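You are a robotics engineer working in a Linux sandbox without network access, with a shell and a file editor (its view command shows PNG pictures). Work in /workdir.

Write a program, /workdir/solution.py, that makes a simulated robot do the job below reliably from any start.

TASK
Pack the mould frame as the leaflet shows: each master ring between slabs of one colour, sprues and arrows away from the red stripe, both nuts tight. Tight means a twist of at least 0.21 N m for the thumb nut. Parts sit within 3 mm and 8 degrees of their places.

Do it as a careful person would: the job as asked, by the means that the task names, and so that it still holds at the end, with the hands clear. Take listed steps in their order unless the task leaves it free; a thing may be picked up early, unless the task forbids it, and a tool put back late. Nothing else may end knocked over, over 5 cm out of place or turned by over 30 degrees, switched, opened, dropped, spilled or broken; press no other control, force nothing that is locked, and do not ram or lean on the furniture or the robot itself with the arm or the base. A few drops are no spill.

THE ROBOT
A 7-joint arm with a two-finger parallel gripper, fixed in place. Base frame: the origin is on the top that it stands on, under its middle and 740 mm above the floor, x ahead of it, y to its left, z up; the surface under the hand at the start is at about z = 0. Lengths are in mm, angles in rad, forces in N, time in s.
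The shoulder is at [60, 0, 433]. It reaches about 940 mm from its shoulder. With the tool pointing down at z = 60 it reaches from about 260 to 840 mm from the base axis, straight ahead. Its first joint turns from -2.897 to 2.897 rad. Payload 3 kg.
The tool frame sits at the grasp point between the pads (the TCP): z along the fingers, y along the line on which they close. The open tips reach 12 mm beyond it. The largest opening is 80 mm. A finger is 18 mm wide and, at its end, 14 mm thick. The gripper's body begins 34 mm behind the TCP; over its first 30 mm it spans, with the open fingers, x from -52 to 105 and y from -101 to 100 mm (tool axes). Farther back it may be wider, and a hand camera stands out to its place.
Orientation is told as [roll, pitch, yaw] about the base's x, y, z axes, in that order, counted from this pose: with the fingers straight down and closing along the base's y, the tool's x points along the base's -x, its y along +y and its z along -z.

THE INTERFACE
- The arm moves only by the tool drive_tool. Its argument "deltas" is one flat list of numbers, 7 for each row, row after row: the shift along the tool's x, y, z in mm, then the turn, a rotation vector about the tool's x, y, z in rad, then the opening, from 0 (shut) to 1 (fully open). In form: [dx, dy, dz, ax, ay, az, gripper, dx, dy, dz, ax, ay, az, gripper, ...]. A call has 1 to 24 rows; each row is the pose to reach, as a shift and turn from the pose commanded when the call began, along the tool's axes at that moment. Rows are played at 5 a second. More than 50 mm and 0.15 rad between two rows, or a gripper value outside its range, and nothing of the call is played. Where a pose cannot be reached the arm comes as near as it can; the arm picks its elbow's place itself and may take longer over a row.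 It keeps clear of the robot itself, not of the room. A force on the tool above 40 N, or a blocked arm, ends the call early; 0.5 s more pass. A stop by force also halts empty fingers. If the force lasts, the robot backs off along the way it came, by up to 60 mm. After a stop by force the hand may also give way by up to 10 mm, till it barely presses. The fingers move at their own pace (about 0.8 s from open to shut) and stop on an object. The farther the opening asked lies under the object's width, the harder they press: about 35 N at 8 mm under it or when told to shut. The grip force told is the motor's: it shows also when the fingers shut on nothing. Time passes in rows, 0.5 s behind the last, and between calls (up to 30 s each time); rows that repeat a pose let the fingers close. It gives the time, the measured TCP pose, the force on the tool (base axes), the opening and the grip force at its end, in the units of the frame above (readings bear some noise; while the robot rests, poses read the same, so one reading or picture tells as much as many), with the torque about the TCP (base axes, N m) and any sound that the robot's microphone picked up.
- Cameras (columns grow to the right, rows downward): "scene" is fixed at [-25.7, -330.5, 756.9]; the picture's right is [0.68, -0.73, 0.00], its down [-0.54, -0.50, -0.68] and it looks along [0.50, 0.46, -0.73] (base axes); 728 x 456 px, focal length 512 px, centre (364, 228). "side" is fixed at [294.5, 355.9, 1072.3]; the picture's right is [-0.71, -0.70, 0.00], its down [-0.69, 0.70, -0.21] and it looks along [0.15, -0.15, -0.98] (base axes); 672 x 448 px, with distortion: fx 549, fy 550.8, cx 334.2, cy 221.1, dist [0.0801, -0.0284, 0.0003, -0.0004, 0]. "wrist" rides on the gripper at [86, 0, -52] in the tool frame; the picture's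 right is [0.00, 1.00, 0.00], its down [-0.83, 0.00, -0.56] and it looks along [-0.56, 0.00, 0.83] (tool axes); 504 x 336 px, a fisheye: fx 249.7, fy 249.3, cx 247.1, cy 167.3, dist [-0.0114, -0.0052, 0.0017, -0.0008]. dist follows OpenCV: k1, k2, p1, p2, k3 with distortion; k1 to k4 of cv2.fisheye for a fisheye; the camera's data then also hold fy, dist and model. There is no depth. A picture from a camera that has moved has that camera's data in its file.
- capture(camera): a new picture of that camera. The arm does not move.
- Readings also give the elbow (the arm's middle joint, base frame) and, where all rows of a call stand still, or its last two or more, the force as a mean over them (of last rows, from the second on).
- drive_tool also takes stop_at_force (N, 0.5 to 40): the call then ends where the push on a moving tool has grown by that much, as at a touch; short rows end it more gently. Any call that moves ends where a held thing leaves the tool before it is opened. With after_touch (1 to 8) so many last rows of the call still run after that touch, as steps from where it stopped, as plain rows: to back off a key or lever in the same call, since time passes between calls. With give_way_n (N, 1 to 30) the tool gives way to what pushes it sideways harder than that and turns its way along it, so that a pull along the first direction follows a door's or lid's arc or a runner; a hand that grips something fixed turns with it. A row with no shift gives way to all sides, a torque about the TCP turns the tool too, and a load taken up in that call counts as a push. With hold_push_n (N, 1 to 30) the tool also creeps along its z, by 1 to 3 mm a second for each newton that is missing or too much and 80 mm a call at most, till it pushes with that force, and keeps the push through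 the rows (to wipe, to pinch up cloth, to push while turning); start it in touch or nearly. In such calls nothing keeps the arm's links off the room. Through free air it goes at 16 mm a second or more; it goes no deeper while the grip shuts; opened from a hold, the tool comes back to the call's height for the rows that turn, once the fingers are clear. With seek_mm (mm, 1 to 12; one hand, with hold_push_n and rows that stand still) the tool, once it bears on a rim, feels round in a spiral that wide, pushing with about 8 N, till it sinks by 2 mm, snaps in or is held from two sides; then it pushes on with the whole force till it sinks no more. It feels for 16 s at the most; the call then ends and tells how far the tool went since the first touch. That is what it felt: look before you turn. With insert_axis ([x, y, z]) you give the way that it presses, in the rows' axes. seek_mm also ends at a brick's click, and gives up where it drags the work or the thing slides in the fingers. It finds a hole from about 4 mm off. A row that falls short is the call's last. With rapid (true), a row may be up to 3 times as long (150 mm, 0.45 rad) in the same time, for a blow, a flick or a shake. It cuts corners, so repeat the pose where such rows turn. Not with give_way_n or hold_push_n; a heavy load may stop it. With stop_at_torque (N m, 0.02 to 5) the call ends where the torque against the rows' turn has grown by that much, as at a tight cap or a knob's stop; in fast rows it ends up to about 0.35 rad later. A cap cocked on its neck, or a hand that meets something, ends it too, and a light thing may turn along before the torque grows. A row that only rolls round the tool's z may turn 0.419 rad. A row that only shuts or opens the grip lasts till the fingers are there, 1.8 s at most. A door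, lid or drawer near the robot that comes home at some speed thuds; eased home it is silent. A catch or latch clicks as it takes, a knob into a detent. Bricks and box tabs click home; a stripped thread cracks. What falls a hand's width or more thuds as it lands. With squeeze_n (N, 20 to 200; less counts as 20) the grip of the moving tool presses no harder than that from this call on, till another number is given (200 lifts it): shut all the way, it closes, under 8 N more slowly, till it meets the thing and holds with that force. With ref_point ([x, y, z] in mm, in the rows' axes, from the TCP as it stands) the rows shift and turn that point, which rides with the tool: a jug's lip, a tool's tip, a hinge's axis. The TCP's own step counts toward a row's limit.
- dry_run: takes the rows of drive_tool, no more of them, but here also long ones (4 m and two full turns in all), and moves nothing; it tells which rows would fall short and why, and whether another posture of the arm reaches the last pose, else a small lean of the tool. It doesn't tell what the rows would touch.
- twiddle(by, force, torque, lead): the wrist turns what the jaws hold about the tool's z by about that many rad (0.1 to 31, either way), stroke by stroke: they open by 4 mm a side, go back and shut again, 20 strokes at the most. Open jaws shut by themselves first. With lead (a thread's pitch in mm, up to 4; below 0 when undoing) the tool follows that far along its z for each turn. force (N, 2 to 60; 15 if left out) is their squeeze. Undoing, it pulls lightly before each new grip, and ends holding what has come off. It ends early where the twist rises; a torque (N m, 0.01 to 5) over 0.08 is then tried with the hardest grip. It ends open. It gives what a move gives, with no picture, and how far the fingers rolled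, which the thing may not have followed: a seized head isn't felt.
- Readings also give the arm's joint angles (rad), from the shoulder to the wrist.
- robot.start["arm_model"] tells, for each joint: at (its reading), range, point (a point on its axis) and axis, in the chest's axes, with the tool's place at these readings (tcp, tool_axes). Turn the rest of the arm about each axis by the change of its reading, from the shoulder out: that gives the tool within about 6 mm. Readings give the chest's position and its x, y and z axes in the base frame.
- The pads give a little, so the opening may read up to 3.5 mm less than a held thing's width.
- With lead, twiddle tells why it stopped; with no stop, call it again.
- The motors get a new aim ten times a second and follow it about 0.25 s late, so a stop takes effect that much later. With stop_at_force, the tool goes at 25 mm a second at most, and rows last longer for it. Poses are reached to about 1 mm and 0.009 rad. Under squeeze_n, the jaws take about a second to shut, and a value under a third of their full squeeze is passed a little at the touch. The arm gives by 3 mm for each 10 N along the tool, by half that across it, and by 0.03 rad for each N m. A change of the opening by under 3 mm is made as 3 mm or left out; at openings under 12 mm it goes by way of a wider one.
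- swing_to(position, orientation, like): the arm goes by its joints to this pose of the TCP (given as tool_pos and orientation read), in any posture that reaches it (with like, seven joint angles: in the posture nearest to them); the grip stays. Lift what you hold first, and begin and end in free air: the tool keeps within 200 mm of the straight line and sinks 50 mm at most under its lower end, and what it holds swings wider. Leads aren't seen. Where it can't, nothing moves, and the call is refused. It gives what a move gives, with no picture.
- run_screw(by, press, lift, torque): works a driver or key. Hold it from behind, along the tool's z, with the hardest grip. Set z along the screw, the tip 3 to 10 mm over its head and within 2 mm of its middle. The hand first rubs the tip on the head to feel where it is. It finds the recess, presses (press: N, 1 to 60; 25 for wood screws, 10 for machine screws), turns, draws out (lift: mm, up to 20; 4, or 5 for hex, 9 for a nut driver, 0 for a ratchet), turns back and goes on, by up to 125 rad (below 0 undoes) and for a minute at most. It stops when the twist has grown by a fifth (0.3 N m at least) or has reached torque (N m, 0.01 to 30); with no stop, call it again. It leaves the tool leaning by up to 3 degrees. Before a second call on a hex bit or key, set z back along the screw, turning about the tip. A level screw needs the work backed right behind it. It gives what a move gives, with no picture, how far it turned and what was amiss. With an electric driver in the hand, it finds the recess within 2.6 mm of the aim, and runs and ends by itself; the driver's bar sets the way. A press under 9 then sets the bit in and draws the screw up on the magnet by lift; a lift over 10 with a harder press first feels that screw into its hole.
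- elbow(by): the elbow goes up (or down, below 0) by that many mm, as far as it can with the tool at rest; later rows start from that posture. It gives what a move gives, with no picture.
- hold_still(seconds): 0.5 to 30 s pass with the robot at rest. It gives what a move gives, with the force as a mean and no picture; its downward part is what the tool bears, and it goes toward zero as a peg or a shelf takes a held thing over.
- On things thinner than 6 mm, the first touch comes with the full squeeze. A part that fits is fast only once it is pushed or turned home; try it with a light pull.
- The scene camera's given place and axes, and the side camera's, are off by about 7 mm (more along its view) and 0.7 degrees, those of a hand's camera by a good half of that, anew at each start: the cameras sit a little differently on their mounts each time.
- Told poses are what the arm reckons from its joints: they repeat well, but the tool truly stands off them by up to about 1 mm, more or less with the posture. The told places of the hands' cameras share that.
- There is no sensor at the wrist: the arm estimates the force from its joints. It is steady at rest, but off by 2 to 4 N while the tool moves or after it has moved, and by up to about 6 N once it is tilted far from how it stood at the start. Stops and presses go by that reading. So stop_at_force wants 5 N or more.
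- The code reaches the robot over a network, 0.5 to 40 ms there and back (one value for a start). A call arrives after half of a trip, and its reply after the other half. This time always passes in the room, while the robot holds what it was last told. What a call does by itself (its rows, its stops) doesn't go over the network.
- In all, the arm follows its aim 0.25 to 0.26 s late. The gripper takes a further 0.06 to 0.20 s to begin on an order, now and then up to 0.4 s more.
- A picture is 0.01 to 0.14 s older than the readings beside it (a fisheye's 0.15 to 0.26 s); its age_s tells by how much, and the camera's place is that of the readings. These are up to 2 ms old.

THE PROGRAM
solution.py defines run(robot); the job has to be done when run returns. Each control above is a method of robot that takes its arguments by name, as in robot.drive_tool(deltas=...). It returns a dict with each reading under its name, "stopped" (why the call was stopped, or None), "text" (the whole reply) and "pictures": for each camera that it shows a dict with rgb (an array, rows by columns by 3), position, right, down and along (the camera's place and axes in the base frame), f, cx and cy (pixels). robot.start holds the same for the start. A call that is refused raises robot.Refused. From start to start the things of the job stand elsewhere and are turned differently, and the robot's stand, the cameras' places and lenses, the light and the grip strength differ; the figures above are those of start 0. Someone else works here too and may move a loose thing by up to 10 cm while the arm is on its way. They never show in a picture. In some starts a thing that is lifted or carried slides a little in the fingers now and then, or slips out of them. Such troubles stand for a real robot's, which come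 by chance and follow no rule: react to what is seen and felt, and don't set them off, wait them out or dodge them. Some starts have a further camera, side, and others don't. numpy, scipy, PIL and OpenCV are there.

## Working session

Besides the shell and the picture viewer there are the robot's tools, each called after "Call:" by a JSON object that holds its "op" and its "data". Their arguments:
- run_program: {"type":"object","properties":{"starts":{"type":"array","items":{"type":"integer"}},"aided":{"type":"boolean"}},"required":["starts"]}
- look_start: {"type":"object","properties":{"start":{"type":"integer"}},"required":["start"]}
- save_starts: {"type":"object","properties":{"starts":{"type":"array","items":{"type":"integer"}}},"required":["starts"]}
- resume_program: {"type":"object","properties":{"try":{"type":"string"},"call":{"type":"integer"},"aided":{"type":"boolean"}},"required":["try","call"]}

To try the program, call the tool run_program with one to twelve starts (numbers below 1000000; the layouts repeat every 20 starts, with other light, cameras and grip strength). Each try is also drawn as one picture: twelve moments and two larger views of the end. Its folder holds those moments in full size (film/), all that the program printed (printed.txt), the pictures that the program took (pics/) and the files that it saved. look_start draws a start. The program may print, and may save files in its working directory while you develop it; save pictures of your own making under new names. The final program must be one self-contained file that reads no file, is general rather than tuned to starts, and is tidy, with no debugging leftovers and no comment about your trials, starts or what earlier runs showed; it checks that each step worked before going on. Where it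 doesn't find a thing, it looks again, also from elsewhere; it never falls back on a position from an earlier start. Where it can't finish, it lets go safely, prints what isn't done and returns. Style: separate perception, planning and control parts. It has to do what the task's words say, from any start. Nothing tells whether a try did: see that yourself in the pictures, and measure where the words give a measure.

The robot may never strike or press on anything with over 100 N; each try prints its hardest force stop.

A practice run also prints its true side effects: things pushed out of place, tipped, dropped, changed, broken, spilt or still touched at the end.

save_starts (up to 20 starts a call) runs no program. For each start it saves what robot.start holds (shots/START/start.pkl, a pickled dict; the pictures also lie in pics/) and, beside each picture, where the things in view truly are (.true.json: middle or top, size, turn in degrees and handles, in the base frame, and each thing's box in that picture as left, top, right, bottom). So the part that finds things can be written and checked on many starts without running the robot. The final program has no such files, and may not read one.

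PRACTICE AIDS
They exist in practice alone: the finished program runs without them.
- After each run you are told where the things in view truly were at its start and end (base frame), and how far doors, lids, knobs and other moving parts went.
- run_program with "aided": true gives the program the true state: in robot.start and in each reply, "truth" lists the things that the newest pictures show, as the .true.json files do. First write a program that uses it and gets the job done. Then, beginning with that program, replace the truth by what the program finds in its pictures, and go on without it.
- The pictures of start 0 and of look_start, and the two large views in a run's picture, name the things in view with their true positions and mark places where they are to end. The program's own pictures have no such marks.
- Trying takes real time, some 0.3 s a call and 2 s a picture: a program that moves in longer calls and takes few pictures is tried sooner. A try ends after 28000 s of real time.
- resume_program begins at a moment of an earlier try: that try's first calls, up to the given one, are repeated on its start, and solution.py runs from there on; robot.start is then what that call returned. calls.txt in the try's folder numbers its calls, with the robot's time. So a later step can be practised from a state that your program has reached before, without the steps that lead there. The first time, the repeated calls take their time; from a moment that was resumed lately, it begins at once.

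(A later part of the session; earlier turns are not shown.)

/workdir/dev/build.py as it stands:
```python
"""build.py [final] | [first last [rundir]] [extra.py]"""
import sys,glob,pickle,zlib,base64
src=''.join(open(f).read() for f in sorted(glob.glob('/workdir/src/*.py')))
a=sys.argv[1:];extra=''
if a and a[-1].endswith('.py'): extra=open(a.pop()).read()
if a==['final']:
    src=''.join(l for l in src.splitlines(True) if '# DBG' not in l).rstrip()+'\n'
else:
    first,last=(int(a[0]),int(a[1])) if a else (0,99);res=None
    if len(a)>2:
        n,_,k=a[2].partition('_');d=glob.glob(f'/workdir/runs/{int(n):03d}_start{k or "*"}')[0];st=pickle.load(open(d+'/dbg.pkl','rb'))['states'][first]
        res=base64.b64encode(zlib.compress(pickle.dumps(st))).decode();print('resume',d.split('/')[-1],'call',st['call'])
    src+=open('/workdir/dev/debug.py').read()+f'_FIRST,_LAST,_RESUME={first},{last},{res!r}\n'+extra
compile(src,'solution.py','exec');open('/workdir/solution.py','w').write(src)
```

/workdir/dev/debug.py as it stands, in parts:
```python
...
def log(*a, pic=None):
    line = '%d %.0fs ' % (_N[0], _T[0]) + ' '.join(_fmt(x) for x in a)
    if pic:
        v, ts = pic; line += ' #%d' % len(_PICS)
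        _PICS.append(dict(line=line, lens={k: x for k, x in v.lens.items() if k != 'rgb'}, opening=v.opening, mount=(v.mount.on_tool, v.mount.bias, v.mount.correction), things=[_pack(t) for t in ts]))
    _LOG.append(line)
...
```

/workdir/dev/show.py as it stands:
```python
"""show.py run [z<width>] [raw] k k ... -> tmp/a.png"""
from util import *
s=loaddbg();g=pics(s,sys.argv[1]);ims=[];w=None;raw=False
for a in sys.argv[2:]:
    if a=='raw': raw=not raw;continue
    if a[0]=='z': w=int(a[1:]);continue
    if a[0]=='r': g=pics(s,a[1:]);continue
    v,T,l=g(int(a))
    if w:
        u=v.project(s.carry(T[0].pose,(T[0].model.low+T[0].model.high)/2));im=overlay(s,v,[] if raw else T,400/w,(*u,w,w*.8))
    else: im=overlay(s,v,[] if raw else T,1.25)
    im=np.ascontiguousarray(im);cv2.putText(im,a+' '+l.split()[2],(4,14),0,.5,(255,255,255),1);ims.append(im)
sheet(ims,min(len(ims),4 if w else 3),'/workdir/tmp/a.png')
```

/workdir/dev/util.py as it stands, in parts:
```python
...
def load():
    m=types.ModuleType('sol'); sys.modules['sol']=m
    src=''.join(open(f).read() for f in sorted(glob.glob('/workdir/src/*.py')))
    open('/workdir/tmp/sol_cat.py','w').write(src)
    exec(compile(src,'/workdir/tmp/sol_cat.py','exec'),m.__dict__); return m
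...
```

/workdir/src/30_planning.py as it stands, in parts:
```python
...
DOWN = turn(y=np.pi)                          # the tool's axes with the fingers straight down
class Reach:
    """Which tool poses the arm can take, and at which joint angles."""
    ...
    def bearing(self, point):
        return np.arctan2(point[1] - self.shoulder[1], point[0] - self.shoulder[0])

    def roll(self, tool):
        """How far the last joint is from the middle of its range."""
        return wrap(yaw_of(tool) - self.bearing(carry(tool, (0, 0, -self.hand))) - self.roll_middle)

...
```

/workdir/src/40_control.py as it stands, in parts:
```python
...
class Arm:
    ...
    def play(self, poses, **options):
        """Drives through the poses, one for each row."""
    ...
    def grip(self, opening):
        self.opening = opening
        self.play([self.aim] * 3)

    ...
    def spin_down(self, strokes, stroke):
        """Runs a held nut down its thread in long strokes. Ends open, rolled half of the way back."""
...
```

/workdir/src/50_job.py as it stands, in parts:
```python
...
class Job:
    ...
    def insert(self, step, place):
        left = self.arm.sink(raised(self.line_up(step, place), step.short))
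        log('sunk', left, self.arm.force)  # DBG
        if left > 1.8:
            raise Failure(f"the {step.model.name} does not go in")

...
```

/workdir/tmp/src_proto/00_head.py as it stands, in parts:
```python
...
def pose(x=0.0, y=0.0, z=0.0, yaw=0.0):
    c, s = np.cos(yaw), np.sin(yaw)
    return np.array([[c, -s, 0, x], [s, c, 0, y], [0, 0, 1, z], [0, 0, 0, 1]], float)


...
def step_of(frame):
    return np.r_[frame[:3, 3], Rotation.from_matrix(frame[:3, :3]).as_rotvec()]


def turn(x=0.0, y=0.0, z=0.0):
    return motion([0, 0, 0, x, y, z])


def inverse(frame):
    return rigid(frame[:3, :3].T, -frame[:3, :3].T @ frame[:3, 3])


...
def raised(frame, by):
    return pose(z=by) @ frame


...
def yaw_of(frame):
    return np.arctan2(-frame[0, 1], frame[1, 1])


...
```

```bash
cd /workdir && grep -E '^(19[0-9]|20[0-9]|21[0-9]|22[0-9]) ' runs/021_start8/log.txt | cut -c1-200; grep -E '^(19[5-9]|209|21[6-9]|22[0-3]) ' runs/021_start8/replies.txt | sed -E 's/F \[[^]]*\] M \[[^]]*\]//' | cut -c1-260; python3 - <<'E'
import pickle,sys
sys.path.insert(0,'dev')
from util import *
s=load()
for k in range(20):
    st=pickle.load(open(f'shots/{k}/start.pkl','rb'));r=s.Reach(st);print(k,r.shoulder,r.stretch,r.crank,r.hand,st['chest position'])
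print(st['arm_model'])
E
```

```text
193 272s pressed -0.11 (-1.20 -1.60 5.50)
194 273s == step 5 blue bed real 510
198 278s confirm blue bed [('blue bed', '[0.51 -0.34 0.00|0 0 10]', '0.93', '0.84')] #31
198 278s fetch [0.0 0.0 16.4|yaw -0.0 tilt 160.0] [120.0 811.6 0.0|yaw -104.8 tilt 0.0] [120.0 721.6 0.0|yaw -104.8 tilt 0.0]
199 280s !! drive_tool out of reach, approached as far as the arm can: row 6 (row 6: the arm is stretched; short by 3.0 mm and 0.07 rad)
199 280s FAIL the arm did not get there (out of reach)
200 280s recover 71.10 [102.3 777.6 75.7|yaw 98.5 tilt 176.1] #32
205 285s survey #33
208 287s confirm blue bed [('blue bed', '[-0.13 0.74 0.00|0 0 -3]', '0.86', '0.87')] #34
208 287s fetch [0.0 0.0 16.4|yaw -0.0 tilt 160.0] [120.7 811.5 0.0|yaw -105.0 tilt 0.0] [120.7 721.5 0.0|yaw -105.0 tilt 0.0]
209 290s !! drive_tool out of reach, approached as far as the arm can: row 9 (row 9: the arm is stretched; short by 4.0 mm and 0.122 rad)
209 290s FAIL the arm did not get there (out of reach)
210 290s recover 71.10 [124.5 781.2 75.2|yaw 155.5 tilt 172.9] #35
215 295s survey #36
218 298s confirm blue bed [('blue bed', '[-0.23 0.12 0.00|0 0 -5]', '0.89', '0.91')] #37
218 298s fetch [0.0 0.0 16.4|yaw -0.0 tilt 160.0] [120.9 811.7 0.0|yaw -105.3 tilt 0.0] [120.9 721.7 0.0|yaw -105.3 tilt 0.0]
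221 307s confirm blue bed [-1.01 -1.03 0.00|0 0 -7] 0.86 0.99 #38
224 310s shut 58.50 [-1.11 -0.16 0.59|3 2 4] 0.79 #39
195 drive_tool {} rows 1 t 273.6 p [244.0, 459.1, 99.4] o [0.003, -0.002, 0.002]  g 14.2 0.0 q [1.182, 0.546, 0.005, 2.356, -0.014, 0.236, 1.199] | 
196 swing_to {'position': [97.30905415987783, 771.9257972319377, 100.0], 'orientation': [0.0, 0.0, 1.047039543409612], 'like': [1.5225374152917048, 1.217560270645899, 2.6828013442673896e-05, 0.9782485875349902, 2.3188663554627104e-05, 0.9457782114725696, 0.475
197 drive_tool {} rows 4 t 277.9 p [97.4, 771.6, 89.6] o [0.002, 0.002, 1.047]  g 80.0 0.0 q [1.506, 1.244, 0.028, 0.958, -0.031, 0.941, 0.485] | mean force: [0.53, 0.53, 0.7]
199 drive_tool {} rows 22 t 280.2 p [102.3, 777.6, 75.7] o [-0.002, 0.068, 1.719]  g 71.1 0.0 q [1.492, 1.517, 0.093, 0.473, -0.115, 1.22, -0.175] | out of reach, approached as far as the arm can: row 6 (row 6: the arm is stretched; short by 3.0 mm and 0.07 ra
209 drive_tool {} rows 21 t 290.1 p [124.5, 781.2, 75.2] o [-0.005, 0.124, 2.714]  g 71.1 0.0 q [1.504, 1.515, 0.03, 0.483, -0.159, 1.189, -1.145] | out of reach, approached as far as the arm can: row 9 (row 9: the arm is stretched; short by 4.0 mm and 0.122 r
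216 swing_to {'position': [136.98347915891878, 768.1993044727685, 100.0], 'orientation': [0.0, 0.0, 1.929220254044934], 'like': [1.4710163402469905, 1.2131346103434855, 2.6757303313227692e-05, 0.9866777162021623, 2.3098480919396698e-05, 0.9417748151260694, -0.
217 drive_tool {} rows 4 t 298.2 p [137.3, 767.8, 89.7] o [0.003, 0.0, 1.932]  g 79.0 0.0 q [1.459, 1.239, 0.019, 0.965, -0.019, 0.937, -0.456] | mean force: [0.26, -0.8, 1.48]
219 drive_tool {} rows 23 t 303.7 p [120.7, 811.7, 90.1] o [0.0, 0.349, -1.836]  g 71.1 0.0 q [1.421, 1.244, 0.117, 1.079, -0.335, 0.496, -2.738] | mean force: [-1.27, -1.08, -0.22]
220 drive_tool {'stop_at_force': 12} rows 13 t 306.8 p [121.0, 811.5, 41.8] o [0.0, 0.349, -1.836]  g 71.1 0.0 q [1.426, 1.389, 0.119, 0.934, -0.34, 0.492, -2.745] | mean force: [-0.35, -1.51, 0.28]
222 drive_tool {'stop_at_force': 10} rows 8 t 309.0 p [120.0, 813.1, 16.5] o [0.0, 0.349, -1.846]  g 71.1 0.0 q [1.438, 1.499, 0.12, 0.794, -0.335, 0.522, -2.749] | mean force: [-0.46, -0.5, 2.46]
223 drive_tool {} rows 3 t 310.4 p [120.1, 813.1, 16.5] o [0.0, 0.349, -1.846]  g 58.5 29.8 q [1.438, 1.499, 0.12, 0.794, -0.333, 0.522, -2.749] | mean force: [-0.47, -0.46, 2.61]
0 [ 60.   0. 433.] 719.4344090675036 88.06623533679107 206.9295488653202 [-0.0, -0.0, 433.0]
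1 [ 60.   0. 433.] 719.3683637051961 87.95717036316644 206.96450464199143 [-0.0, 0.0, 433.0]
2 [ 60.    0.1 433.2] 719.3378085520303 88.04485203347555 207.01266635257713 [-0.0, 0.1, 433.2]
3 [ 60.    0.  433.1] 719.341968401362 88.06586718458976 206.982856867486 [-0.0, 0.0, 433.1]
4 [ 59.9   0.1 432.8] 719.3431219386632 88.03664902713537 206.99567248634207 [-0.1, 0.1, 432.8]
5 [ 60.   -0.1 433.1] 719.3287588120523 88.03114346646673 206.99547768003617 [0.0, -0.1, 433.1]
6 [ 59.9  -0.1 433.1] 719.3866823874819 88.02225870133445 206.99270995161964 [-0.1, -0.1, 433.1]
7 [ 60.1   0.2 433.1] 719.366529902363 87.96490282411744 206.96633994720872 [0.1, 0.2, 433.1]
8 [ 60.    0.1 432.9] 719.3489137474523 88.09229660863187 207.00233640762804 [0.0, 0.1, 432.9]
9 [ 60.   0. 433.] 719.4181318051698 87.99352877585262 207.03069553467952 [0.0, -0.0, 433.0]
10 [ 59.9   0.2 433. ] 719.4229241352391 87.98850765978806 207.0533084010092 [-0.1, 0.2, 433.0]
11 [ 60.2   0.  433. ] 719.3960343682853 88.01014717045693 207.0561373034726 [0.2, -0.0, 433.0]
12 [ 60.1   0.  433. ] 719.2927314209136 87.95775114014869 206.99885027305746 [0.1, 0.0, 433.0]
13 [ 59.9   0.3 432.9] 719.3602432976573 88.07070571052304 207.0194454529585 [-0.1, 0.3, 432.9]
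14 [ 60.1   0.  433. ] 719.296772010231 87.98010446752879 207.02942114077092 [0.1, -0.0, 433.0]
15 [ 59.9   0.1 433.1] 719.3187865819679 88.07673024350922 207.033595316345 [-0.1, 0.1, 433.1]
16 [ 60.    0.2 432.9] 719.3363832762507 87.95668379269462 206.9968158600318 [0.0, 0.2, 432.9]
17 [ 60.1  -0.1 433. ] 719.3354276842417 87.95633213505617 206.98225440203248 [0.1, -0.1, 433.0]
18 [ 60.   -0.2 433.1] 719.4429450417852 87.9896816994383 207.01559340888184 [-0.0, -0.2, 433.1]
19 [ 60.1   0.1 433. ] 719.4126032910788 88.03760716726038 207.00255970461603 [0.1, 0.1, 433.0]
{'at': [0.28414, -0.07959, 0.05707, 2.62602, 0.00768, 0.59498, 0.33406], 'range': [[-2.86234, 2.86234], [-1.72788, 1.72788], [-2.86234, 2.86234], [0.10472, 3.03687], [-2.86234, 2.86234], [-0.57596, 3.12414], [-3.64774, 2.07694]], 'point': [[60.0, 0.0, 0.0], [60.0, 0.0, 0.0], [35.9, -7.0, 315.0], [113.4, 20.5, 321.6], [381.0, 114.2, 49.8], [381.0, 114.2, 49.8], [464.2, 143.1, -57.2]], 'axis': [[0.0, 0.0, 1.0], [-0.2804, 0.9599, 0.0], [-0.0763, -0.0223, 0.9968], [-0.3344, 0.9424, -0.0045], [0.5295, 0.1839, -0.8281], [-0.3284, 0.9445, -0.0002], [0.0001, -0.0002, -1.0]], 'slides': [False, False, False, False, False, False, False], 'tcp': [464.2, 143.0, -157.2], 'tool_axes': [[-1.0, -0.0005, -0.0001], [-0.0005, 1.0, -0.0002], [0.0001, -0.0002, -1.0]]}
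```

```bash
cd /workdir && for k in 3 11; do echo "-- $k"; awk '/step 1[45]/{f=1} f' runs/021_start$k/log.txt | grep -vE 'twist|survey|stock' | cut -c1-130 | head -$([ $k = 3 ] && echo 44 || echo 22); grep twiddle runs/021_start$k/replies.txt | sed -E "s/\{[^}]*\}//; s/q \[[^]]*\]//" | cut -c1-260; done
```

```text
-- 3
529 727s == step 14 thumb nut real 932
532 732s confirm thumb nut [('thumb nut', '[-0.78 -0.40 0.00|0 0 0]', '0.61', '1.00')] #86
532 732s grasp 1.54 [0.0 0.0 16.0|yaw -90.0 tilt 180.0]
535 736s confirm thumb nut [0.59 0.94 0.00|0 0 0] 0.62 0.91 #87
538 740s shut 29.30 [0.06 -0.05 0.10|0 0 2] 0.55 #88
543 753s slide [0.22 0.35 0.06|0 -2 0] 0.54 loose [-1.32 0.10 1.28|2 -40 -0] 0.64 29.30 #89
543 753s align [0.28 0.81 -0.75|-1 1 2] mould [-0.55 -0.19 -0.93|-3 2 -5] 0.54
551 762s sunk 0.74 (2.30 -2.10 1.40)
552 763s preload 2.54 (0.20 -1.60 6.00)
554 767s stroke 1.74 (-1.50 -1.60 3.50) (0.06 0.00 0.01) 29.30 (-0.33 0.73 -0.10 2.11 0.22 0.31 1.67)
561 778s stroke -0.46 (2.70 -5.00 0.00) (0.04 0.06 -0.14) 29.30 (-0.34 0.73 -0.10 2.11 0.22 0.30 1.68)
568 788s stroke -0.62 (1.60 -2.80 -0.40) (-0.04 -0.03 -0.19) 29.30 (-0.35 0.73 -0.08 2.11 0.18 0.30 1.71)
575 800s stroke -0.68 (-0.40 -4.10 0.20) (0.09 -0.01 -0.08) 29.30 (-0.35 0.74 -0.09 2.11 0.19 0.30 1.70)
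582 811s stroke 0.06 (1.90 -3.40 -0.60) (-0.19 -0.02 0.03) 29.30 (-0.36 0.74 -0.08 2.11 0.17 0.30 1.72)
589 822s stroke -0.29 (3.60 -2.60 -0.50) (0.11 0.07 0.07) 29.30 (-0.35 0.74 -0.08 2.10 0.18 0.30 1.71)
596 833s stroke -0.65 (2.20 -3.20 0.70) (-0.12 0.00 -0.21) 29.30 (-0.36 0.74 -0.07 2.10 0.15 0.30 1.74)
614 879s torque 0.34
619 884s placed [0.68 0.64 -0.10|-1 1 -0] 0.73 0.88 #90
619 884s == step 15 thumb nut real 1180
623 888s confirm thumb nut [('thumb nut', '[-0.79 -0.57 0.00|0 0 0]', '0.70', '0.99')] #91
623 888s grasp 1.52 [0.0 0.0 16.0|yaw -60.0 tilt 180.0]
626 893s confirm thumb nut [0.16 0.39 0.00|0 0 0] 0.61 0.92 #92
629 896s shut 28.70 [-0.34 -0.14 0.21|-0 1 3] 0.49 #93
633 908s slide [-0.05 0.37 0.09|0 0 -0] 0.54 loose [-1.27 0.19 1.00|3 -22 -0] 0.59 28.40 #94
633 908s align [-0.25 0.50 0.05|-5 0 0] mould [-0.33 0.14 -0.19|-4 2 -2] 0.62
640 915s sunk 0.17 (2.60 -2.40 -3.90)
641 916s preload 1.97 (0.40 -1.30 3.30)
643 920s stroke 0.87 (-1.90 1.40 4.10) (0.12 -0.13 -0.05) 28.40 (-0.55 0.56 0.01 2.59 0.68 -0.01 1.29)
650 931s stroke -0.73 (-0.90 2.60 -0.40) (0.02 -0.31 -0.18) 28.70 (-0.54 0.56 0.01 2.58 0.72 -0.00 1.28)
657 942s stroke -1.49 (-0.50 3.30 -0.50) (-0.15 -0.22 -0.05) 28.70 (-0.55 0.57 0.01 2.58 0.68 -0.01 1.30)
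664 952s stroke -0.84 (-0.30 1.60 -2.30) (-0.19 -0.14 -0.14) 28.70 (-0.57 0.57 0.03 2.59 0.65 -0.02 1.32)
671 962s stroke -0.70 (-0.90 2.60 -0.10) (-0.04 -0.14 0.08) 28.70 (-0.57 0.57 0.03 2.59 0.64 -0.02 1.32)
678 973s stroke -0.76 (-0.80 0.10 0.10) (0.11 -0.14 0.01) 28.70 (-0.59 0.57 0.04 2.59 0.61 -0.03 1.35)
685 984s stroke -0.02 (1.10 2.80 -1.00) (-0.13 0.01 0.13) 28.40 (-0.60 0.57 0.04 2.60 0.54 -0.04 1.41)
689 1049s !! twiddle fingers rolled: 6.999 / strokes: 8
690 1083s !! twiddle fingers rolled: 6.999 / strokes: 4
691 1125s !! twiddle fingers rolled: 6.999 / strokes: 4
692 1166s !! twiddle fingers rolled: 6.999 / strokes: 4
692 1166s FAIL the nut does not get tight
693 1166s recover 45.20 [362.6 -240.1 70.8|yaw -21.0 tilt 179.4] #95
752 1238s FAIL no thumb nut is to be found
753 1238s recover 80.00 [448.3 -373.8 150.0|yaw -0.2 tilt 180.0] #115
812 1310s FAIL no thumb nut is to be found
813 1310s recover 80.00 [448.6 -374.5 149.9|yaw -0.2 tilt 179.8] #135
600 twiddle  rows 0 t 864.6 p [556.4, -243.6, 60.2] o [0.0, -0.005, 0.135] F [-0.5, 0.7, -0.2] M [-0.05, 0.01, 0.03] g 45.5 0.1  | mean force: [-0.49, 0.79, -0.35] / fingers rolled: 3.211 / strokes: 4 / stopped: the twist at the wrist rose to the torque asked 
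689 twiddle  rows 0 t 1049.2 p [363.4, -245.1, 62.4] o [0.0, -0.005, -1.391] F [1.5, 0.3, -1.2] M [-0.02, 0.22, 0.11] g 45.2 0.0  | mean force: [1.52, 0.58, -1.49] / fingers rolled: 6.999 / strokes: 8
690 twiddle  rows 0 t 1083.3 p [362.1, -243.3, 65.7] o [-0.002, 0.0, -2.096] F [-1.0, -0.7, -0.3] M [-0.09, -0.17, 0.03] g 45.8 0.1  | mean force: [-1.24, -0.89, -0.34] / fingers rolled: 6.999 / strokes: 4
691 twiddle  rows 0 t 1124.7 p [361.7, -241.6, 66.8] o [-0.005, 0.0, -2.803] F [0.8, -0.7, 0.0] M [-0.03, -0.03, -0.12] g 44.9 0.1  | mean force: [0.77, -0.78, 0.01] / fingers rolled: 6.999 / strokes: 4
692 twiddle  rows 0 t 1165.7 p [362.6, -240.1, 70.8] o [0.007, 0.007, -0.367] F [0.7, -0.1, -1.3] M [0.02, 0.23, -0.2] g 45.2 0.1  | mean force: [0.73, -0.12, -1.29] / fingers rolled: 6.999 / strokes: 4
-- 11
535 712s == step 14 thumb nut real 901
538 716s confirm thumb nut [('thumb nut', '[1.15 0.09 0.00|0 0 0]', '0.69', '1.00')] #90
538 716s grasp 2.05 [0.0 0.0 16.0|yaw -0.0 tilt 180.0]
541 721s confirm thumb nut [-0.23 0.12 0.00|0 0 0] 0.57 0.88 #91
544 725s shut 29.40 [-0.28 -0.07 0.21|0 -0 -3] 0.50 #92
548 733s slide [-0.11 0.50 0.04|-0 1 0] 0.49 loose [-1.52 0.48 0.47|-4 18 0] 0.53 29.40 #93
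548 733s align [-0.04 0.72 -0.49|5 3 -2] mould [-0.02 -0.53 -0.29|-4 -1 -8] 0.60
554 740s sunk 0.42 (3.30 0.20 3.10)
555 741s preload 2.22 (1.00 -0.60 7.40)
557 745s stroke 1.22 (0.60 -0.30 5.30) (0.16 0.13 -0.05) 29.40 (0.62 0.78 -0.25 2.02 0.47 0.39 1.51)
564 756s stroke -1.38 (-0.60 -3.60 -1.40) (0.12 0.00 0.01) 29.50 (0.63 0.79 -0.25 2.02 0.47 0.39 1.51)
571 768s stroke -1.14 (-1.30 -3.80 0.60) (0.08 0.15 -0.03) 29.50 (0.63 0.79 -0.25 2.02 0.47 0.39 1.51)
578 780s stroke -1.40 (-0.60 -2.40 0.80) (-0.08 0.14 -0.04) 29.50 (0.63 0.79 -0.25 2.02 0.48 0.39 1.51)
585 791s stroke -1.66 (2.30 -1.40 1.90) (0.11 0.04 -0.08) 29.50 (0.61 0.79 -0.23 2.02 0.45 0.38 1.53)
592 802s stroke -1.11 (1.20 -3.90 -2.80) (-0.03 -0.01 -0.07) 29.50 (0.61 0.80 -0.23 2.02 0.46 0.38 1.51)
599 814s stroke -1.57 (3.00 -0.80 0.90) (0.16 0.13 -0.04) 29.50 (0.61 0.80 -0.24 2.01 0.47 0.38 1.51)
603 849s !! twiddle fingers rolled: 6.999 / strokes: 4
604 883s !! twiddle fingers rolled: 6.999 / strokes: 4
605 914s !! twiddle fingers rolled: 6.999 / strokes: 4
606 947s !! twiddle fingers rolled: 6.999 / strokes: 3
606 947s FAIL the nut does not get tight
607 947s recover 45.70 [599.6 187.0 69.3|yaw -100.5 tilt 179.5] #94
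603 twiddle  rows 0 t 849.1 p [600.3, 184.9, 61.9] o [0.004, -0.003, 0.393] F [-0.1, -0.3, 0.4] M [-0.1, -0.02, 0.07] g 46.0 0.0  | mean force: [0.04, 0.12, 0.36] / fingers rolled: 6.999 / strokes: 4
604 twiddle  rows 0 t 883.2 p [600.0, 186.5, 64.9] o [0.0, 0.002, -0.327] F [-0.4, -0.1, 1.1] M [0.01, 0.0, -0.04] g 45.2 0.0  | mean force: [-0.27, -0.1, 1.14] / fingers rolled: 6.999 / strokes: 4
605 twiddle  rows 0 t 914.5 p [597.9, 189.4, 68.4] o [0.0, 0.009, -1.037] F [0.7, 0.5, 1.1] M [-0.09, 0.1, 0.02] g 45.2 0.1  | mean force: [0.85, 0.47, 1.2] / fingers rolled: 6.999 / strokes: 4
606 twiddle  rows 0 t 946.8 p [599.6, 187.0, 69.3] o [-0.004, 0.007, -1.754] F [-0.3, -0.2, 1.4] M [-0.05, 0.07, -0.04] g 45.7 0.1  | mean force: [-0.22, -0.29, 1.37] / fingers rolled: 6.999 / strokes: 3
```

```bash
cd /workdir && for k in 0 1 2 3 4 5 6 7 8 9 10 11; do echo -n "$k: "; grep -oE ' g (6\.[0-9]|28\.[0-9]|29\.[0-9]|69\.[0-9]) [0-9.]+' runs/021_start$k/replies.txt | awk '$3>10{s+=$3;n++}END{if(n)print s/n;else print ""}'; done | tr '\n' ' '; echo; cat tmp/truth.py; for k in 4 6; do grep -E 'twist ' runs/021_start$k/log.txt | grep -v '!!' | awk '{printf "%s/%s/%s  ", $(NF-2),$(NF-1),$NF; if(NR%10==0)print ""}'; done; python3 -c "
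import json;d=json.load(open('shots/4/pics/'+[f for f in __import__('os').listdir('shots/4/pics') if 'scene' in f and 'true' in f][0]));print([t for t in (d if isinstance(d,list) else d['things']) if 'nut' in str(t)][:1])"
```

```text
0: 34.9088 1:  2: 34.9338 3: 37.0403 4: 36.0019 5: 24.944 6: 30.9469 7: 28.0117 8: 29.9693 9: 33.011 10: 22.8967 11: 27.0267 
import json,glob,numpy as np
def truth(s):
    out=[]
    for f in sorted(glob.glob(f'/workdir/shots/{s}/pics/*.true.json')):
        for t in json.load(open(f))['things']:
            if not any(o['name']==t['name'] and o['centre']==t['centre'] for o in out): out.append(t)
    return out
if __name__=='__main__':
  for s in range(20):
    T=truth(s)
    pp=[t for t in T if t['name']=='press plate'][0]
    r=[np.hypot(t['centre'][0]-60,t['centre'][1]) for t in T]
    a=[np.degrees(np.arctan2(t['centre'][1],t['centre'][0]-60)) for t in T]
    print(s,len(T),'z',pp['foot_top_z'],'pp',pp['centre'],pp['yaw'],'r %.0f %s %.0f %s'%(min(r),T[np.argmin(r)]['name'],max(r),T[np.argmax(r)]['name']),'ang %.0f %.0f'%(min(a),max(a)), set(k for t in T for k in t)-{'name','centre','size','yaw','tilt','foot_top_z','box'})
  print({(t['name'],tuple(t['size'])) for s in range(20) for t in truth(s)})
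1]/-0.03/44.50  1]/-0.11/44.50  -2]/0.00/44.50  -2]/-0.03/44.50  4]/-0.14/44.50  -11]/0.09/28.60  -12]/0.22/28.60  -15]/0.42/28.80  -9]/-0.06/28.90  -8]/0.15/29.20  
-1]/-0.12/44.70  -5]/-0.17/44.70  -3]/-0.13/44.70  -5]/-0.09/44.70  -4]/-0.15/44.70  -7]/0.20/28.60  -10]/0.14/28.60  -16]/0.27/28.60  -19]/0.27/28.60  -17]/0.32/28.60  
-1]/0.06/45.50  -6]/0.14/45.50  -1]/0.11/45.50  -7]/0.15/45.50  -2]/0.20/45.50  -16]/0.57/28.90  -8]/0.39/28.90  -10]/0.23/29.20  -12]/0.16/29.20  -10]/0.12/29.20  
-6]/0.02/45.50  -3]/-0.05/45.50  0]/-0.10/45.50  -4]/-0.09/45.50  -5]/0.02/45.50  -13]/0.30/28.50  -13]/0.24/28.90  -10]/0.20/28.90  -10]/0.10/28.90  -9]/0.15/28.90  
[{'name': 'thumb nut', 'centre': [514.0, -132.0, 8.0], 'size': [30.0, 30.0, 16.0], 'yaw': 58.0, 'tilt': 0, 'foot_top_z': [0.0, 16.0], 'box': [447, 306, 463, 322]}]
```

```bash
cd /workdir && cat > tmp/x_nut.py <<'E'
def _screw(self, step):
    arm, stroke = self.arm, np.radians(300)
    stud = (self.mould.pose @ step.seat)[:3, 3]
    def nut():
        d = self.robot.capture(camera='wrist'); T = d['truth']; T = T['things'] if isinstance(T, dict) and 'things' in T else T
        return [(t['yaw'], t['foot_top_z'][0]) for t in T if 'nut' in t['name'] and np.hypot(*(np.array(t['centre'][:2]) - stud[:2])) < 10]
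    yaw = self.reach.bearing(stud) + self.reach.roll_middle + stroke / 2
    spun = yaw - yaw_of(self.mould.pose @ step.seat @ inverse(self.load.pose))
    self.insert(step, step.seat @ pose(yaw=spun))
    arm.play([pose(*arm.aim[:2, 3], arm.aim[2, 3] - 1.8, yaw_of(arm.aim)) @ DOWN] * 2)
    self.load = None
    log('X start', np.degrees(yaw_of(arm.pose)), nut())
    arm.spin_down(6, stroke)
    log('X spun', nut())
    for rep in range(3):
        arm.roll(-stroke / 2); arm.grip(0.0); last = None; same = 0; done = 0
        while done < 290:
            st = 20 if same < 1 and rep < 2 else 3
            arm.play([arm.aim @ turn(z=np.radians(st))] * 2); done += st
            n = nut() if (st == 20 or done % 30 < 3) else None
            if st == 20: same += n == last; last = n
            log('X', rep, done, step_of(inverse(arm.aim) @ arm.pose)[5] * 1e3, arm.torque[2], arm.width, n)
        arm.grip(38.0); arm.play([raised(arm.aim, -1 * (rep == 0))]); arm.roll(-stroke / 2)
    arm.roll(-stroke / 2)
    for k in range(40):
        arm.play([arm.aim @ turn(z=np.radians(3))] * 2); log('X free', k * 3 + 3, step_of(inverse(arm.aim) @ arm.pose)[5] * 1e3, arm.torque[2], arm.width, None)
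    arm.grip(0.0); arm.roll(np.radians(170)); log('X fast', nut()); arm.grip(38.0)
Job.screw_on = _screw
E
python3 dev/build.py 14 14 21_11 tmp/x_nut.py
```

```text
resume 021_start11 call 535
```

Call:
{"op": "resume_program", "data": {"try": "021_start11", "call": 535, "aided": true}}

```text
start 11: the program ran to its end; ended at 1045 s after 335 calls; force stops 0; side effects: none; picture: runs/022_start11/film.png
truly, at the start (base frame, mm): guide pin middle [780.0, 210.0, 23.0], turned 42.0 degrees; guide pin middle [735.0, 169.0, 23.0], turned 42.0 degrees; window frame middle [256.0, 0.0, 6.0], turned -116.0 degrees; window frame middle [366.0, -129.0, 6.0], turned -134.0 degrees; pink rubber bed middle [487.0, 350.0, 6.0], turned -117.0 degrees; pink rubber cover middle [733.0, 294.0, 6.0], turned -137.0 degrees; master ring middle [561.0, 283.0, 5.0], turned 125.0 degrees; orange rubber bed middle [547.0, 429.0, 6.0], turned -172.0 degrees; orange rubber cover middle [773.0, 357.0, 6.0], turned -112.0 degrees; master ring middle [487.0, 236.0, 5.0], turned 164.0 degrees; blue rubber bed middle [631.0, 480.0, 6.0], turned -106.0 degrees; blue rubber cover middle [681.0, 220.0, 6.0], turned -128.0 degrees; master ring middle [421.0, 204.0, 5.0], turned 110.0 degrees; press plate middle [640.0, 45.0, 14.0], turned -134.0 degrees; thumb nut middle [517.0, -131.0, 8.0], turned 52.0 degrees; thumb nut middle [469.0, -204.0, 8.0], turned 31.0 degrees
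truly, at the end (base frame, mm): guide pin middle [486.0, 29.0, 24.0], turned 60.0 degrees; guide pin middle [580.0, 206.0, 24.0], turned 45.0 degrees; window frame middle [533.0, 118.0, 32.0], turned -135.0 degrees; window frame middle [533.0, 118.0, 20.0], turned -135.0 degrees; pink rubber bed middle [573.0, 159.0, 20.0], turned -135.0 degrees; pink rubber cover middle [573.0, 159.0, 32.0], turned -135.0 degrees; master ring middle [536.0, 115.0, 26.0], turned -135.0 degrees; orange rubber bed middle [532.0, 118.0, 20.0], turned -135.0 degrees; orange rubber cover middle [532.0, 118.0, 32.0], turned -135.0 degrees; master ring middle [495.0, 74.0, 26.0], turned -135.0 degrees; blue rubber bed middle [491.0, 77.0, 20.0], turned -135.0 degrees; blue rubber cover middle [492.0, 77.0, 32.0], turned -135.0 degrees; master ring middle [576.0, 156.0, 26.0], turned -135.0 degrees; press plate middle [532.0, 118.0, 52.0], turned -135.0 degrees; thumb nut middle [517.0, -131.0, 8.0], turned 52.0 degrees; thumb nut middle [600.0, 186.0, 52.0], turned -159.0 degrees
```

```bash
cd /workdir && grep -E ' X ' runs/022_start11/log.txt | grep -v None | cut -d' ' -f4- | tr '\n' ';' | cut -c1-2600; cat > tmp/plotnut.py <<'E'
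import sys,numpy as np,cv2
L=[l.split() for l in open(sys.argv[1]) if ' X ' in l and l.split()[3] in ('0','1','2','free')]
im=np.full((500,1400,3),255,np.uint8)
for y in np.arange(-.2,.7,.1): cv2.line(im,(0,int(350-y*500)),(1400,int(350-y*500)),(0,0,0) if abs(y)<.01 else (220,220,220))
P=[[],[],[]]
for k,l in enumerate(L):
    x=int(k*1400/len(L));P[0].append((x,350-float(l[6])*500));P[1].append((x,350+float(l[5])/30*500));P[2].append((x,490-(min(float(l[7]),31)-28)*20))
for p,c in zip(P,[(0,0,255),(255,0,0),(0,150,0)]): cv2.polylines(im,[np.int32(p)],False,c)
cv2.imwrite('tmp/a.png',im)
E
python3 tmp/plotnut.py runs/022_start11/log.txt
```

```text
start -145.99 [(-116.0, 51.0)];spun [(-115.0, 45.0)];0 20 3.09 -0.03 29.50 [(-135.0, 45.0)];0 40 2.20 -0.13 29.50 [(-155.0, 45.0)];0 60 2.14 0.03 29.50 [(-175.0, 45.0)];0 80 -1.93 0.05 29.50 [(165.0, 45.0)];0 100 2.01 -0.01 29.50 [(145.0, 45.0)];0 120 -0.06 0.00 29.50 [(125.0, 45.0)];0 140 -0.12 -0.11 29.50 [(105.0, 45.0)];0 160 -0.19 -0.06 29.50 [(85.0, 45.0)];0 180 3.74 0.03 29.50 [(65.0, 45.0)];0 200 -1.32 -0.04 29.50 [(45.0, 45.0)];0 220 1.61 -0.04 29.50 [(25.0, 44.0)];0 240 1.54 0.03 29.50 [(5.0, 44.0)];0 260 2.48 -0.10 29.50 [(-15.0, 44.0)];0 280 3.41 -0.07 29.50 [(-35.0, 44.0)];0 300 3.35 -0.02 29.50 [(-55.0, 44.0)];1 20 2.08 -0.02 29.50 [(-75.0, 44.0)];1 40 2.20 -0.02 29.50 [(-95.0, 44.0)];1 60 -1.86 0.01 29.50 [(-114.0, 44.0)];1 80 -4.93 0.04 29.20 [(-127.0, 44.0)];1 100 -4.99 0.11 28.70 [(-140.0, 44.0)];1 120 -7.06 0.06 29.40 [(-151.0, 44.0)];1 140 -0.13 0.09 28.70 [(-151.0, 44.0)];1 152 -1.57 0.20 29.40 [(-152.0, 44.0)];1 182 -7.16 0.22 29.40 [(-152.0, 44.0)];1 212 -4.76 0.23 29.40 [(-153.0, 44.0)];1 242 -5.36 0.27 29.40 [(-154.0, 44.0)];1 272 -6.96 0.10 29.30 [(-154.0, 44.0)];2 30 -1.92 -0.06 29.00 [(-155.0, 44.0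)];2 60 3.67 0.08 29.00 [(-155.0, 44.0)];2 90 2.07 -0.04 29.00 [(-156.0, 44.0)];2 120 -3.53 0.01 29.20 [(-156.0, 44.0)];2 150 1.88 -0.07 29.00 [(-157.0, 44.0)];2 180 -1.72 0.04 29.00 [(-157.0, 44.0)];2 210 0.68 -0.07 29.20 [(-157.0, 44.0)];2 240 -3.92 -0.03 29.20 [(-158.0, 44.0)];2 270 -3.52 0.07 29.20 [(-158.0, 44.0)];fast [(-159.0, 44.0)];
```

View /workdir/tmp/a.png

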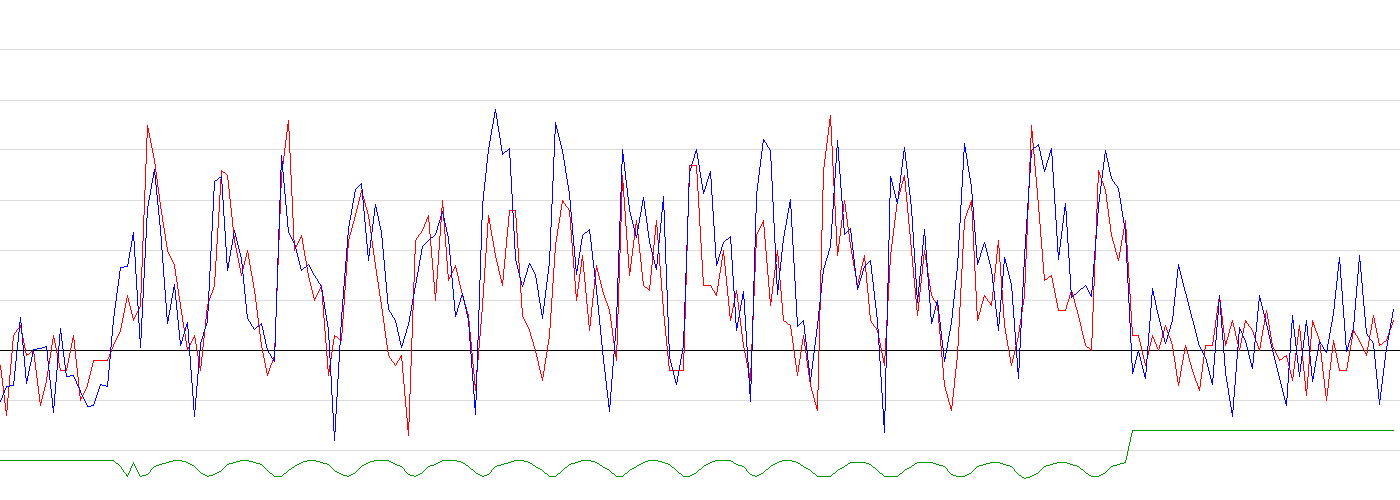

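```bash
cd /workdir
grep -ihoE '(sound|heard)[^/]*' runs/021_*/replies.txt | sort | uniq -c; grep -E '^(16[0-9]|17[0-9]|18[0-9]|19[0-5]|25[0-9]|26[0-9]|27[0-9]|28[0-9]|29[0-9]|30[0-4]) ' runs/021_start5/log.txt | cut -c1-150; grep -E '^(17[0-3]|26[6-9]) ' runs/021_start5/replies.txt | sed -E 's/ M \[[^]]*\]//; s/q \[[^]]*\]//' | cut -c1-200; grep -E '^(27[0-9]|28[0-9]|29[0-5]) ' runs/021_start11/log.txt | cut -c1-150;  grep -E '^(27[6-9]) ' runs/021_start11/replies.txt | sed -E 's/ M \[[^]]*\]//; s/q \[[^]]*\]//' | cut -c1-200
```

```text
160 236s pressed -0.01 (-1.20 -0.40 5.90)
161 237s == step 4 orange bed real 478
165 242s confirm orange bed [('orange bed', '[-0.27 -0.05 0.00|0 0 2]', '0.90', '0.81')] #26
165 242s grasp 3.57 [0.0 0.0 16.5|yaw 90.0 tilt 180.0]
168 248s confirm orange bed [-0.00 -0.24 0.00|0 0 -5] 0.71 0.74 #27
171 251s shut 43.30 [-0.06 -0.01 0.01|-0 3 2] 0.69 #28
173 254s !! drive_tool stopped in row 5: the held thing left the tool; the commanded pose is now the measured one
173 254s FAIL the arm did not get there (stopped in row 5: the held thing left the tool; the commanded pose is now the measured one)
174 254s recover 0.00 [633.5 -144.2 48.2|yaw -98.2 tilt 179.5] #29
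180 260s stock orange bed [702.6 -106.2 0.0|yaw 168.6 tilt 0.0] 0.94 0.97
180 260s survey #30
183 264s confirm orange bed [('orange bed', '[0.11 -0.13 0.00|0 0 -8]', '0.82', '0.82')] #31
183 264s grasp 3.21 [0.0 0.0 16.5|yaw 90.0 tilt 180.0]
186 269s confirm orange bed [-0.31 -0.22 0.00|0 0 -1] 0.79 0.75 #32
189 273s shut 43.30 [0.02 -0.02 0.05|-1 -0 0] 0.71 #33
192 277s slide [-0.36 -0.03 0.22|-1 -0 -1] 0.85 loose [-0.67 -0.03 0.43|-2 -3 -0] 0.86 43.30 #34
192 277s align [-0.51 -0.26 0.11|2 3 1] mould [-0.27 -0.04 -0.46|2 2 -1] 0.70
251 345s confirm master ring [-2.84 1.57 0.00|0 0 14] 0.09 -0.00 #42
251 345s FAIL the master ring is gone from its place
252 345s recover 31.90 [542.9 -129.1 40.5|yaw 13.1 tilt 180.0] #43
258 350s stock master ring [541.2 -77.9 0.0|yaw 79.2 tilt 0.0] 0.94 0.93
258 350s survey #44
261 358s confirm master ring [('master ring', '[0.45 0.41 0.00|0 0 -26]', '0.81', '0.90')] #45
261 358s grasp 5.94 [0.0 0.0 15.2|yaw 107.2 tilt 180.0]
264 363s confirm master ring [-0.20 0.22 0.00|0 0 7] 0.84 0.84 #46
267 366s shut 21.70 [-0.35 -0.05 -0.76|2 -1 -5] 0.79 #47
269 372s !! drive_tool stopped in row 21: the held thing left the tool; the commanded pose is now the measured one
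269 372s FAIL the arm did not get there (stopped in row 21: the held thing left the tool; the commanded pose is now the measured one)
270 372s recover 0.00 [527.1 -169.7 68.3|yaw 33.2 tilt 179.8] #48
276 379s stock master ring [505.6 -175.5 0.0|yaw -58.2 tilt 0.0] 0.57 0.68
276 379s survey #49
279 386s confirm master ring [('master ring', '[-0.09 0.06 0.00|0 0 -18]', '0.87', '0.90')] #50
279 386s grasp 9.30 [0.0 0.0 15.2|yaw 55.6 tilt 180.0]
282 392s confirm master ring [0.18 0.33 0.00|0 0 36] 0.85 0.85 #51
285 396s shut 22.00 [0.21 -0.02 0.14|4 -7 -1] 0.87 #52
289 406s slide [0.07 0.01 -0.02|1 -0 21] 0.83 loose [0.51 0.04 -0.33|5 3 23] 0.85 22.00 #53
289 406s align [0.39 -0.29 -1.41|-1 -2 25] mould [0.15 -0.03 -1.12|4 -2 -11] 0.71
294 412s sunk 0.49 (0.30 -0.50 1.30)
300 419s placed [-0.02 -0.10 -0.09|-1 1 -12] 0.94 0.79 #54
300 419s == step 7 master ring real 683
303 422s confirm master ring [('master ring', '[-0.79 0.08 0.00|0 0 3]', '0.89', '0.88')] #55
303 422s FAIL the hand cannot get at the master ring
304 422s recover 79.90 [376.5 -169.2 90.1|yaw -123.1 tilt 179.8] #56
170 drive_tool {} rows 3 t 251.3 p [728.1, -91.0, 16.4] o [-0.002, -0.003, -1.792] F [-0.7, -0.4, 0.6] g 43.3 24.7  | mean force: [-0.39, -0.94, 0.3]
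172 drive_tool {} rows 2 t 252.3 p [728.0, -91.3, 36.1] o [-0.002, -0.003, -1.792] F [-0.7, -1.9, -2.3] g 43.3 25.8  | 
173 drive_tool {} rows 16 t 253.8 p [633.5, -144.2, 48.2] o [0.009, 0.0, -1.714] F [0.3, -0.2, -0.3] g 0.0 18.6  | stopped in row 5: the held thing left the tool; the commanded pose is now the measure
266 drive_tool {} rows 3 t 366.5 p [540.6, -77.0, 14.5] o [0.0, 0.0, -3.049] F [0.4, -1.4, 1.2] g 21.7 24.8  | mean force: [0.33, -1.48, 1.09]
268 drive_tool {} rows 2 t 367.5 p [539.9, -77.5, 35.4] o [0.0, 0.0, -3.049] F [0.9, -1.0, 0.2] g 21.7 25.0  | 
269 drive_tool {} rows 21 t 372.2 p [527.1, -169.7, 68.3] o [0.002, 0.002, 0.58] F [-1.4, -0.3, 1.1] g 0.0 19.9  | stopped in row 21: the held thing left the tool; the commanded pose is now the measur
271 379s confirm master ring [('master ring', '[-1.27 -0.26 0.00|0 0 -55]', '0.78', '0.93')] #44
271 379s grasp 6.12 [0.0 0.0 15.2|yaw -72.8 tilt 180.0]
274 384s confirm master ring [-0.16 0.11 0.00|0 0 0] 0.84 0.96 #45
277 388s shut 21.70 [-0.16 0.10 -0.34|3 -1 -10] 0.78 #46
279 390s !! drive_tool stopped in row 4: the held thing left the tool; the commanded pose is now the measured one
279 390s FAIL the arm did not get there (stopped in row 4: the held thing left the tool; the commanded pose is now the measured one)
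280 390s recover 0.00 [563.9 266.0 52.4|yaw 67.1 tilt 179.8] #47
286 396s stock master ring [568.9 295.2 0.0|yaw 137.4 tilt 0.0] 0.80 0.97
286 396s survey #48
289 401s confirm master ring [('master ring', '[0.46 -0.01 0.00|0 0 -6]', '0.82', '0.96')] #49
289 401s grasp 5.22 [0.0 0.0 15.2|yaw -90.0 tilt 180.0]
292 406s confirm master ring [0.02 -0.35 0.00|0 0 11] 0.92 0.96 #50
295 410s shut 21.80 [0.29 0.08 0.07|3 -0 -15] 0.70 #51
276 drive_tool {} rows 3 t 387.8 p [570.5, 290.4, 14.9] o [0.002, 0.0, 0.911] F [1.3, 0.0, 2.6] g 21.7 26.7  | mean force: [1.33, -0.06, 2.53]
278 drive_tool {} rows 2 t 388.8 p [570.5, 289.6, 34.9] o [0.002, 0.0, 0.911] F [-0.1, 0.3, -0.2] g 21.7 26.6  | 
279 drive_tool {} rows 21 t 390.1 p [563.9, 266.0, 52.4] o [-0.002, -0.002, 1.171] F [0.5, 0.1, 0.3] g 0.0 20.4  | stopped in row 4: the held thing left the tool; the commanded pose is now the measure
```

```bash
cd /workdir && python3 - <<'E'
import glob,re,numpy as np
for f in sorted(glob.glob('runs/021_*/log.txt')):
    step=''
    for l in open(f):
        if '== step' in l: step=' '.join(l.split()[4:7])
        if ' slide ' in l:
            a=[np.array(re.split(r'[ |]',x),float) for x in re.findall(r'\[([^]]*)\]',l)]
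            sup=[float(x) for x in re.findall(r'\] ([0-9.]+)',l)]
            if np.abs(a[0][:3]).max()>1.2 or np.abs(a[1][:3]).max()>2.5 or sup[0]<.45 or sup[1]-sup[0]>.15 or np.abs(a[1][3:]).max()>60: print(f.split('/')[1],step,l.strip())
E
```

```text
021_start11 1 guide pin 74 140s slide [0.20 -0.30 0.05|1 0 -0] 0.68 loose [1.15 -0.10 -0.28|9 34 0] 0.86 7.00 #15
021_start11 3 pink bed 142 219s slide [-0.08 -0.51 -0.04|0 -2 -3] 0.10 loose [1.20 1.19 -1.43|-6 -23 13] 0.15 58.40 #25
021_start3 1 guide pin 76 149s slide [0.12 0.01 0.03|-0 -0 -0] 0.32 loose [0.66 -0.12 -0.27|0 -11 -0] 0.32 6.70 #15
021_start5 3 pink bed 138 211s slide [0.92 -0.89 0.41|-0 7 3] 0.28 loose [-0.44 0.06 2.43|3 -2 4] 0.81 58.60 #24
```

```bash
cd /workdir && python3 dev/show.py 21_11 z240 24 25 14 15 r21_5 23 24 r21_3 14 15 && grep -E '^(13[5-9]|14[0-9]|15[0-9]|16[0-5]) ' runs/021_start11/log.txt | cut -c1-150;  grep -E '^(13[5-9]|14[0-9]|15[0-9]) ' runs/021_start5/log.txt | cut -c1-150
```

```text
136 211s confirm pink bed [0.10 -0.06 0.00|0 0 8] 0.79 0.82 #23
139 215s shut 58.60 [-0.00 0.04 0.23|1 1 5] 0.76 #24
142 219s slide [-0.08 -0.51 -0.04|0 -2 -3] 0.10 loose [1.20 1.19 -1.43|-6 -23 13] 0.15 58.40 #25
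142 219s align [-0.22 -0.67 -0.15|2 -1 -5] mould [0.04 -0.51 -0.27|-3 3 -4] 0.82
150 228s sunk -0.14 (0.90 -0.60 2.00)
156 234s placed [0.32 -0.48 -0.08|0 -1 30] 0.73 1.00 #26
163 241s pressed -0.53 (-1.30 -1.00 7.90)
164 242s == step 4 orange bed real 476
135 207s shut 58.70 [-0.12 -0.09 0.22|-3 0 -5] 0.72 #23
138 211s slide [0.92 -0.89 0.41|-0 7 3] 0.28 loose [-0.44 0.06 2.43|3 -2 4] 0.81 58.60 #24
138 211s align [0.52 -1.02 0.46|5 10 5] mould [0.52 -0.15 -0.01|-2 3 -3] 0.82
145 219s caught 2.00 1.97 [-0.00 -0.07 -1.97|-1 -5 -4] (-3.70 -0.20 4.90) (0.27 -0.28 0.11)
147 223s sunk 0.07 (-0.10 -0.50 0.70)
153 228s placed [-0.79 -0.57 -0.28|1 3 5] 0.82 1.00 #25
```

View /workdir/tmp/a.png

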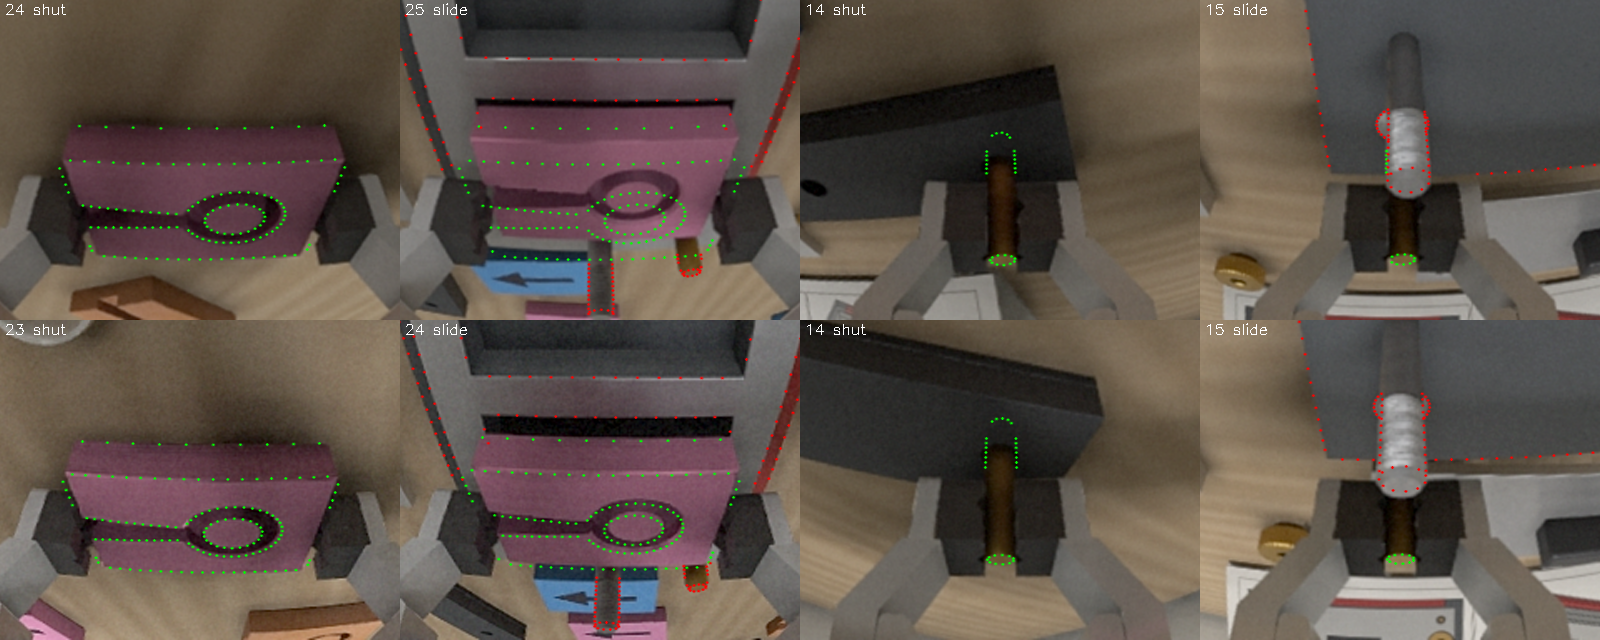

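```bash
cd /workdir && python3 dev/show.py 21_1 0 r21_2 0 r21_3 0 r21_5 0 r21_8 0 r21_11 0
```

```text
(no output)
```

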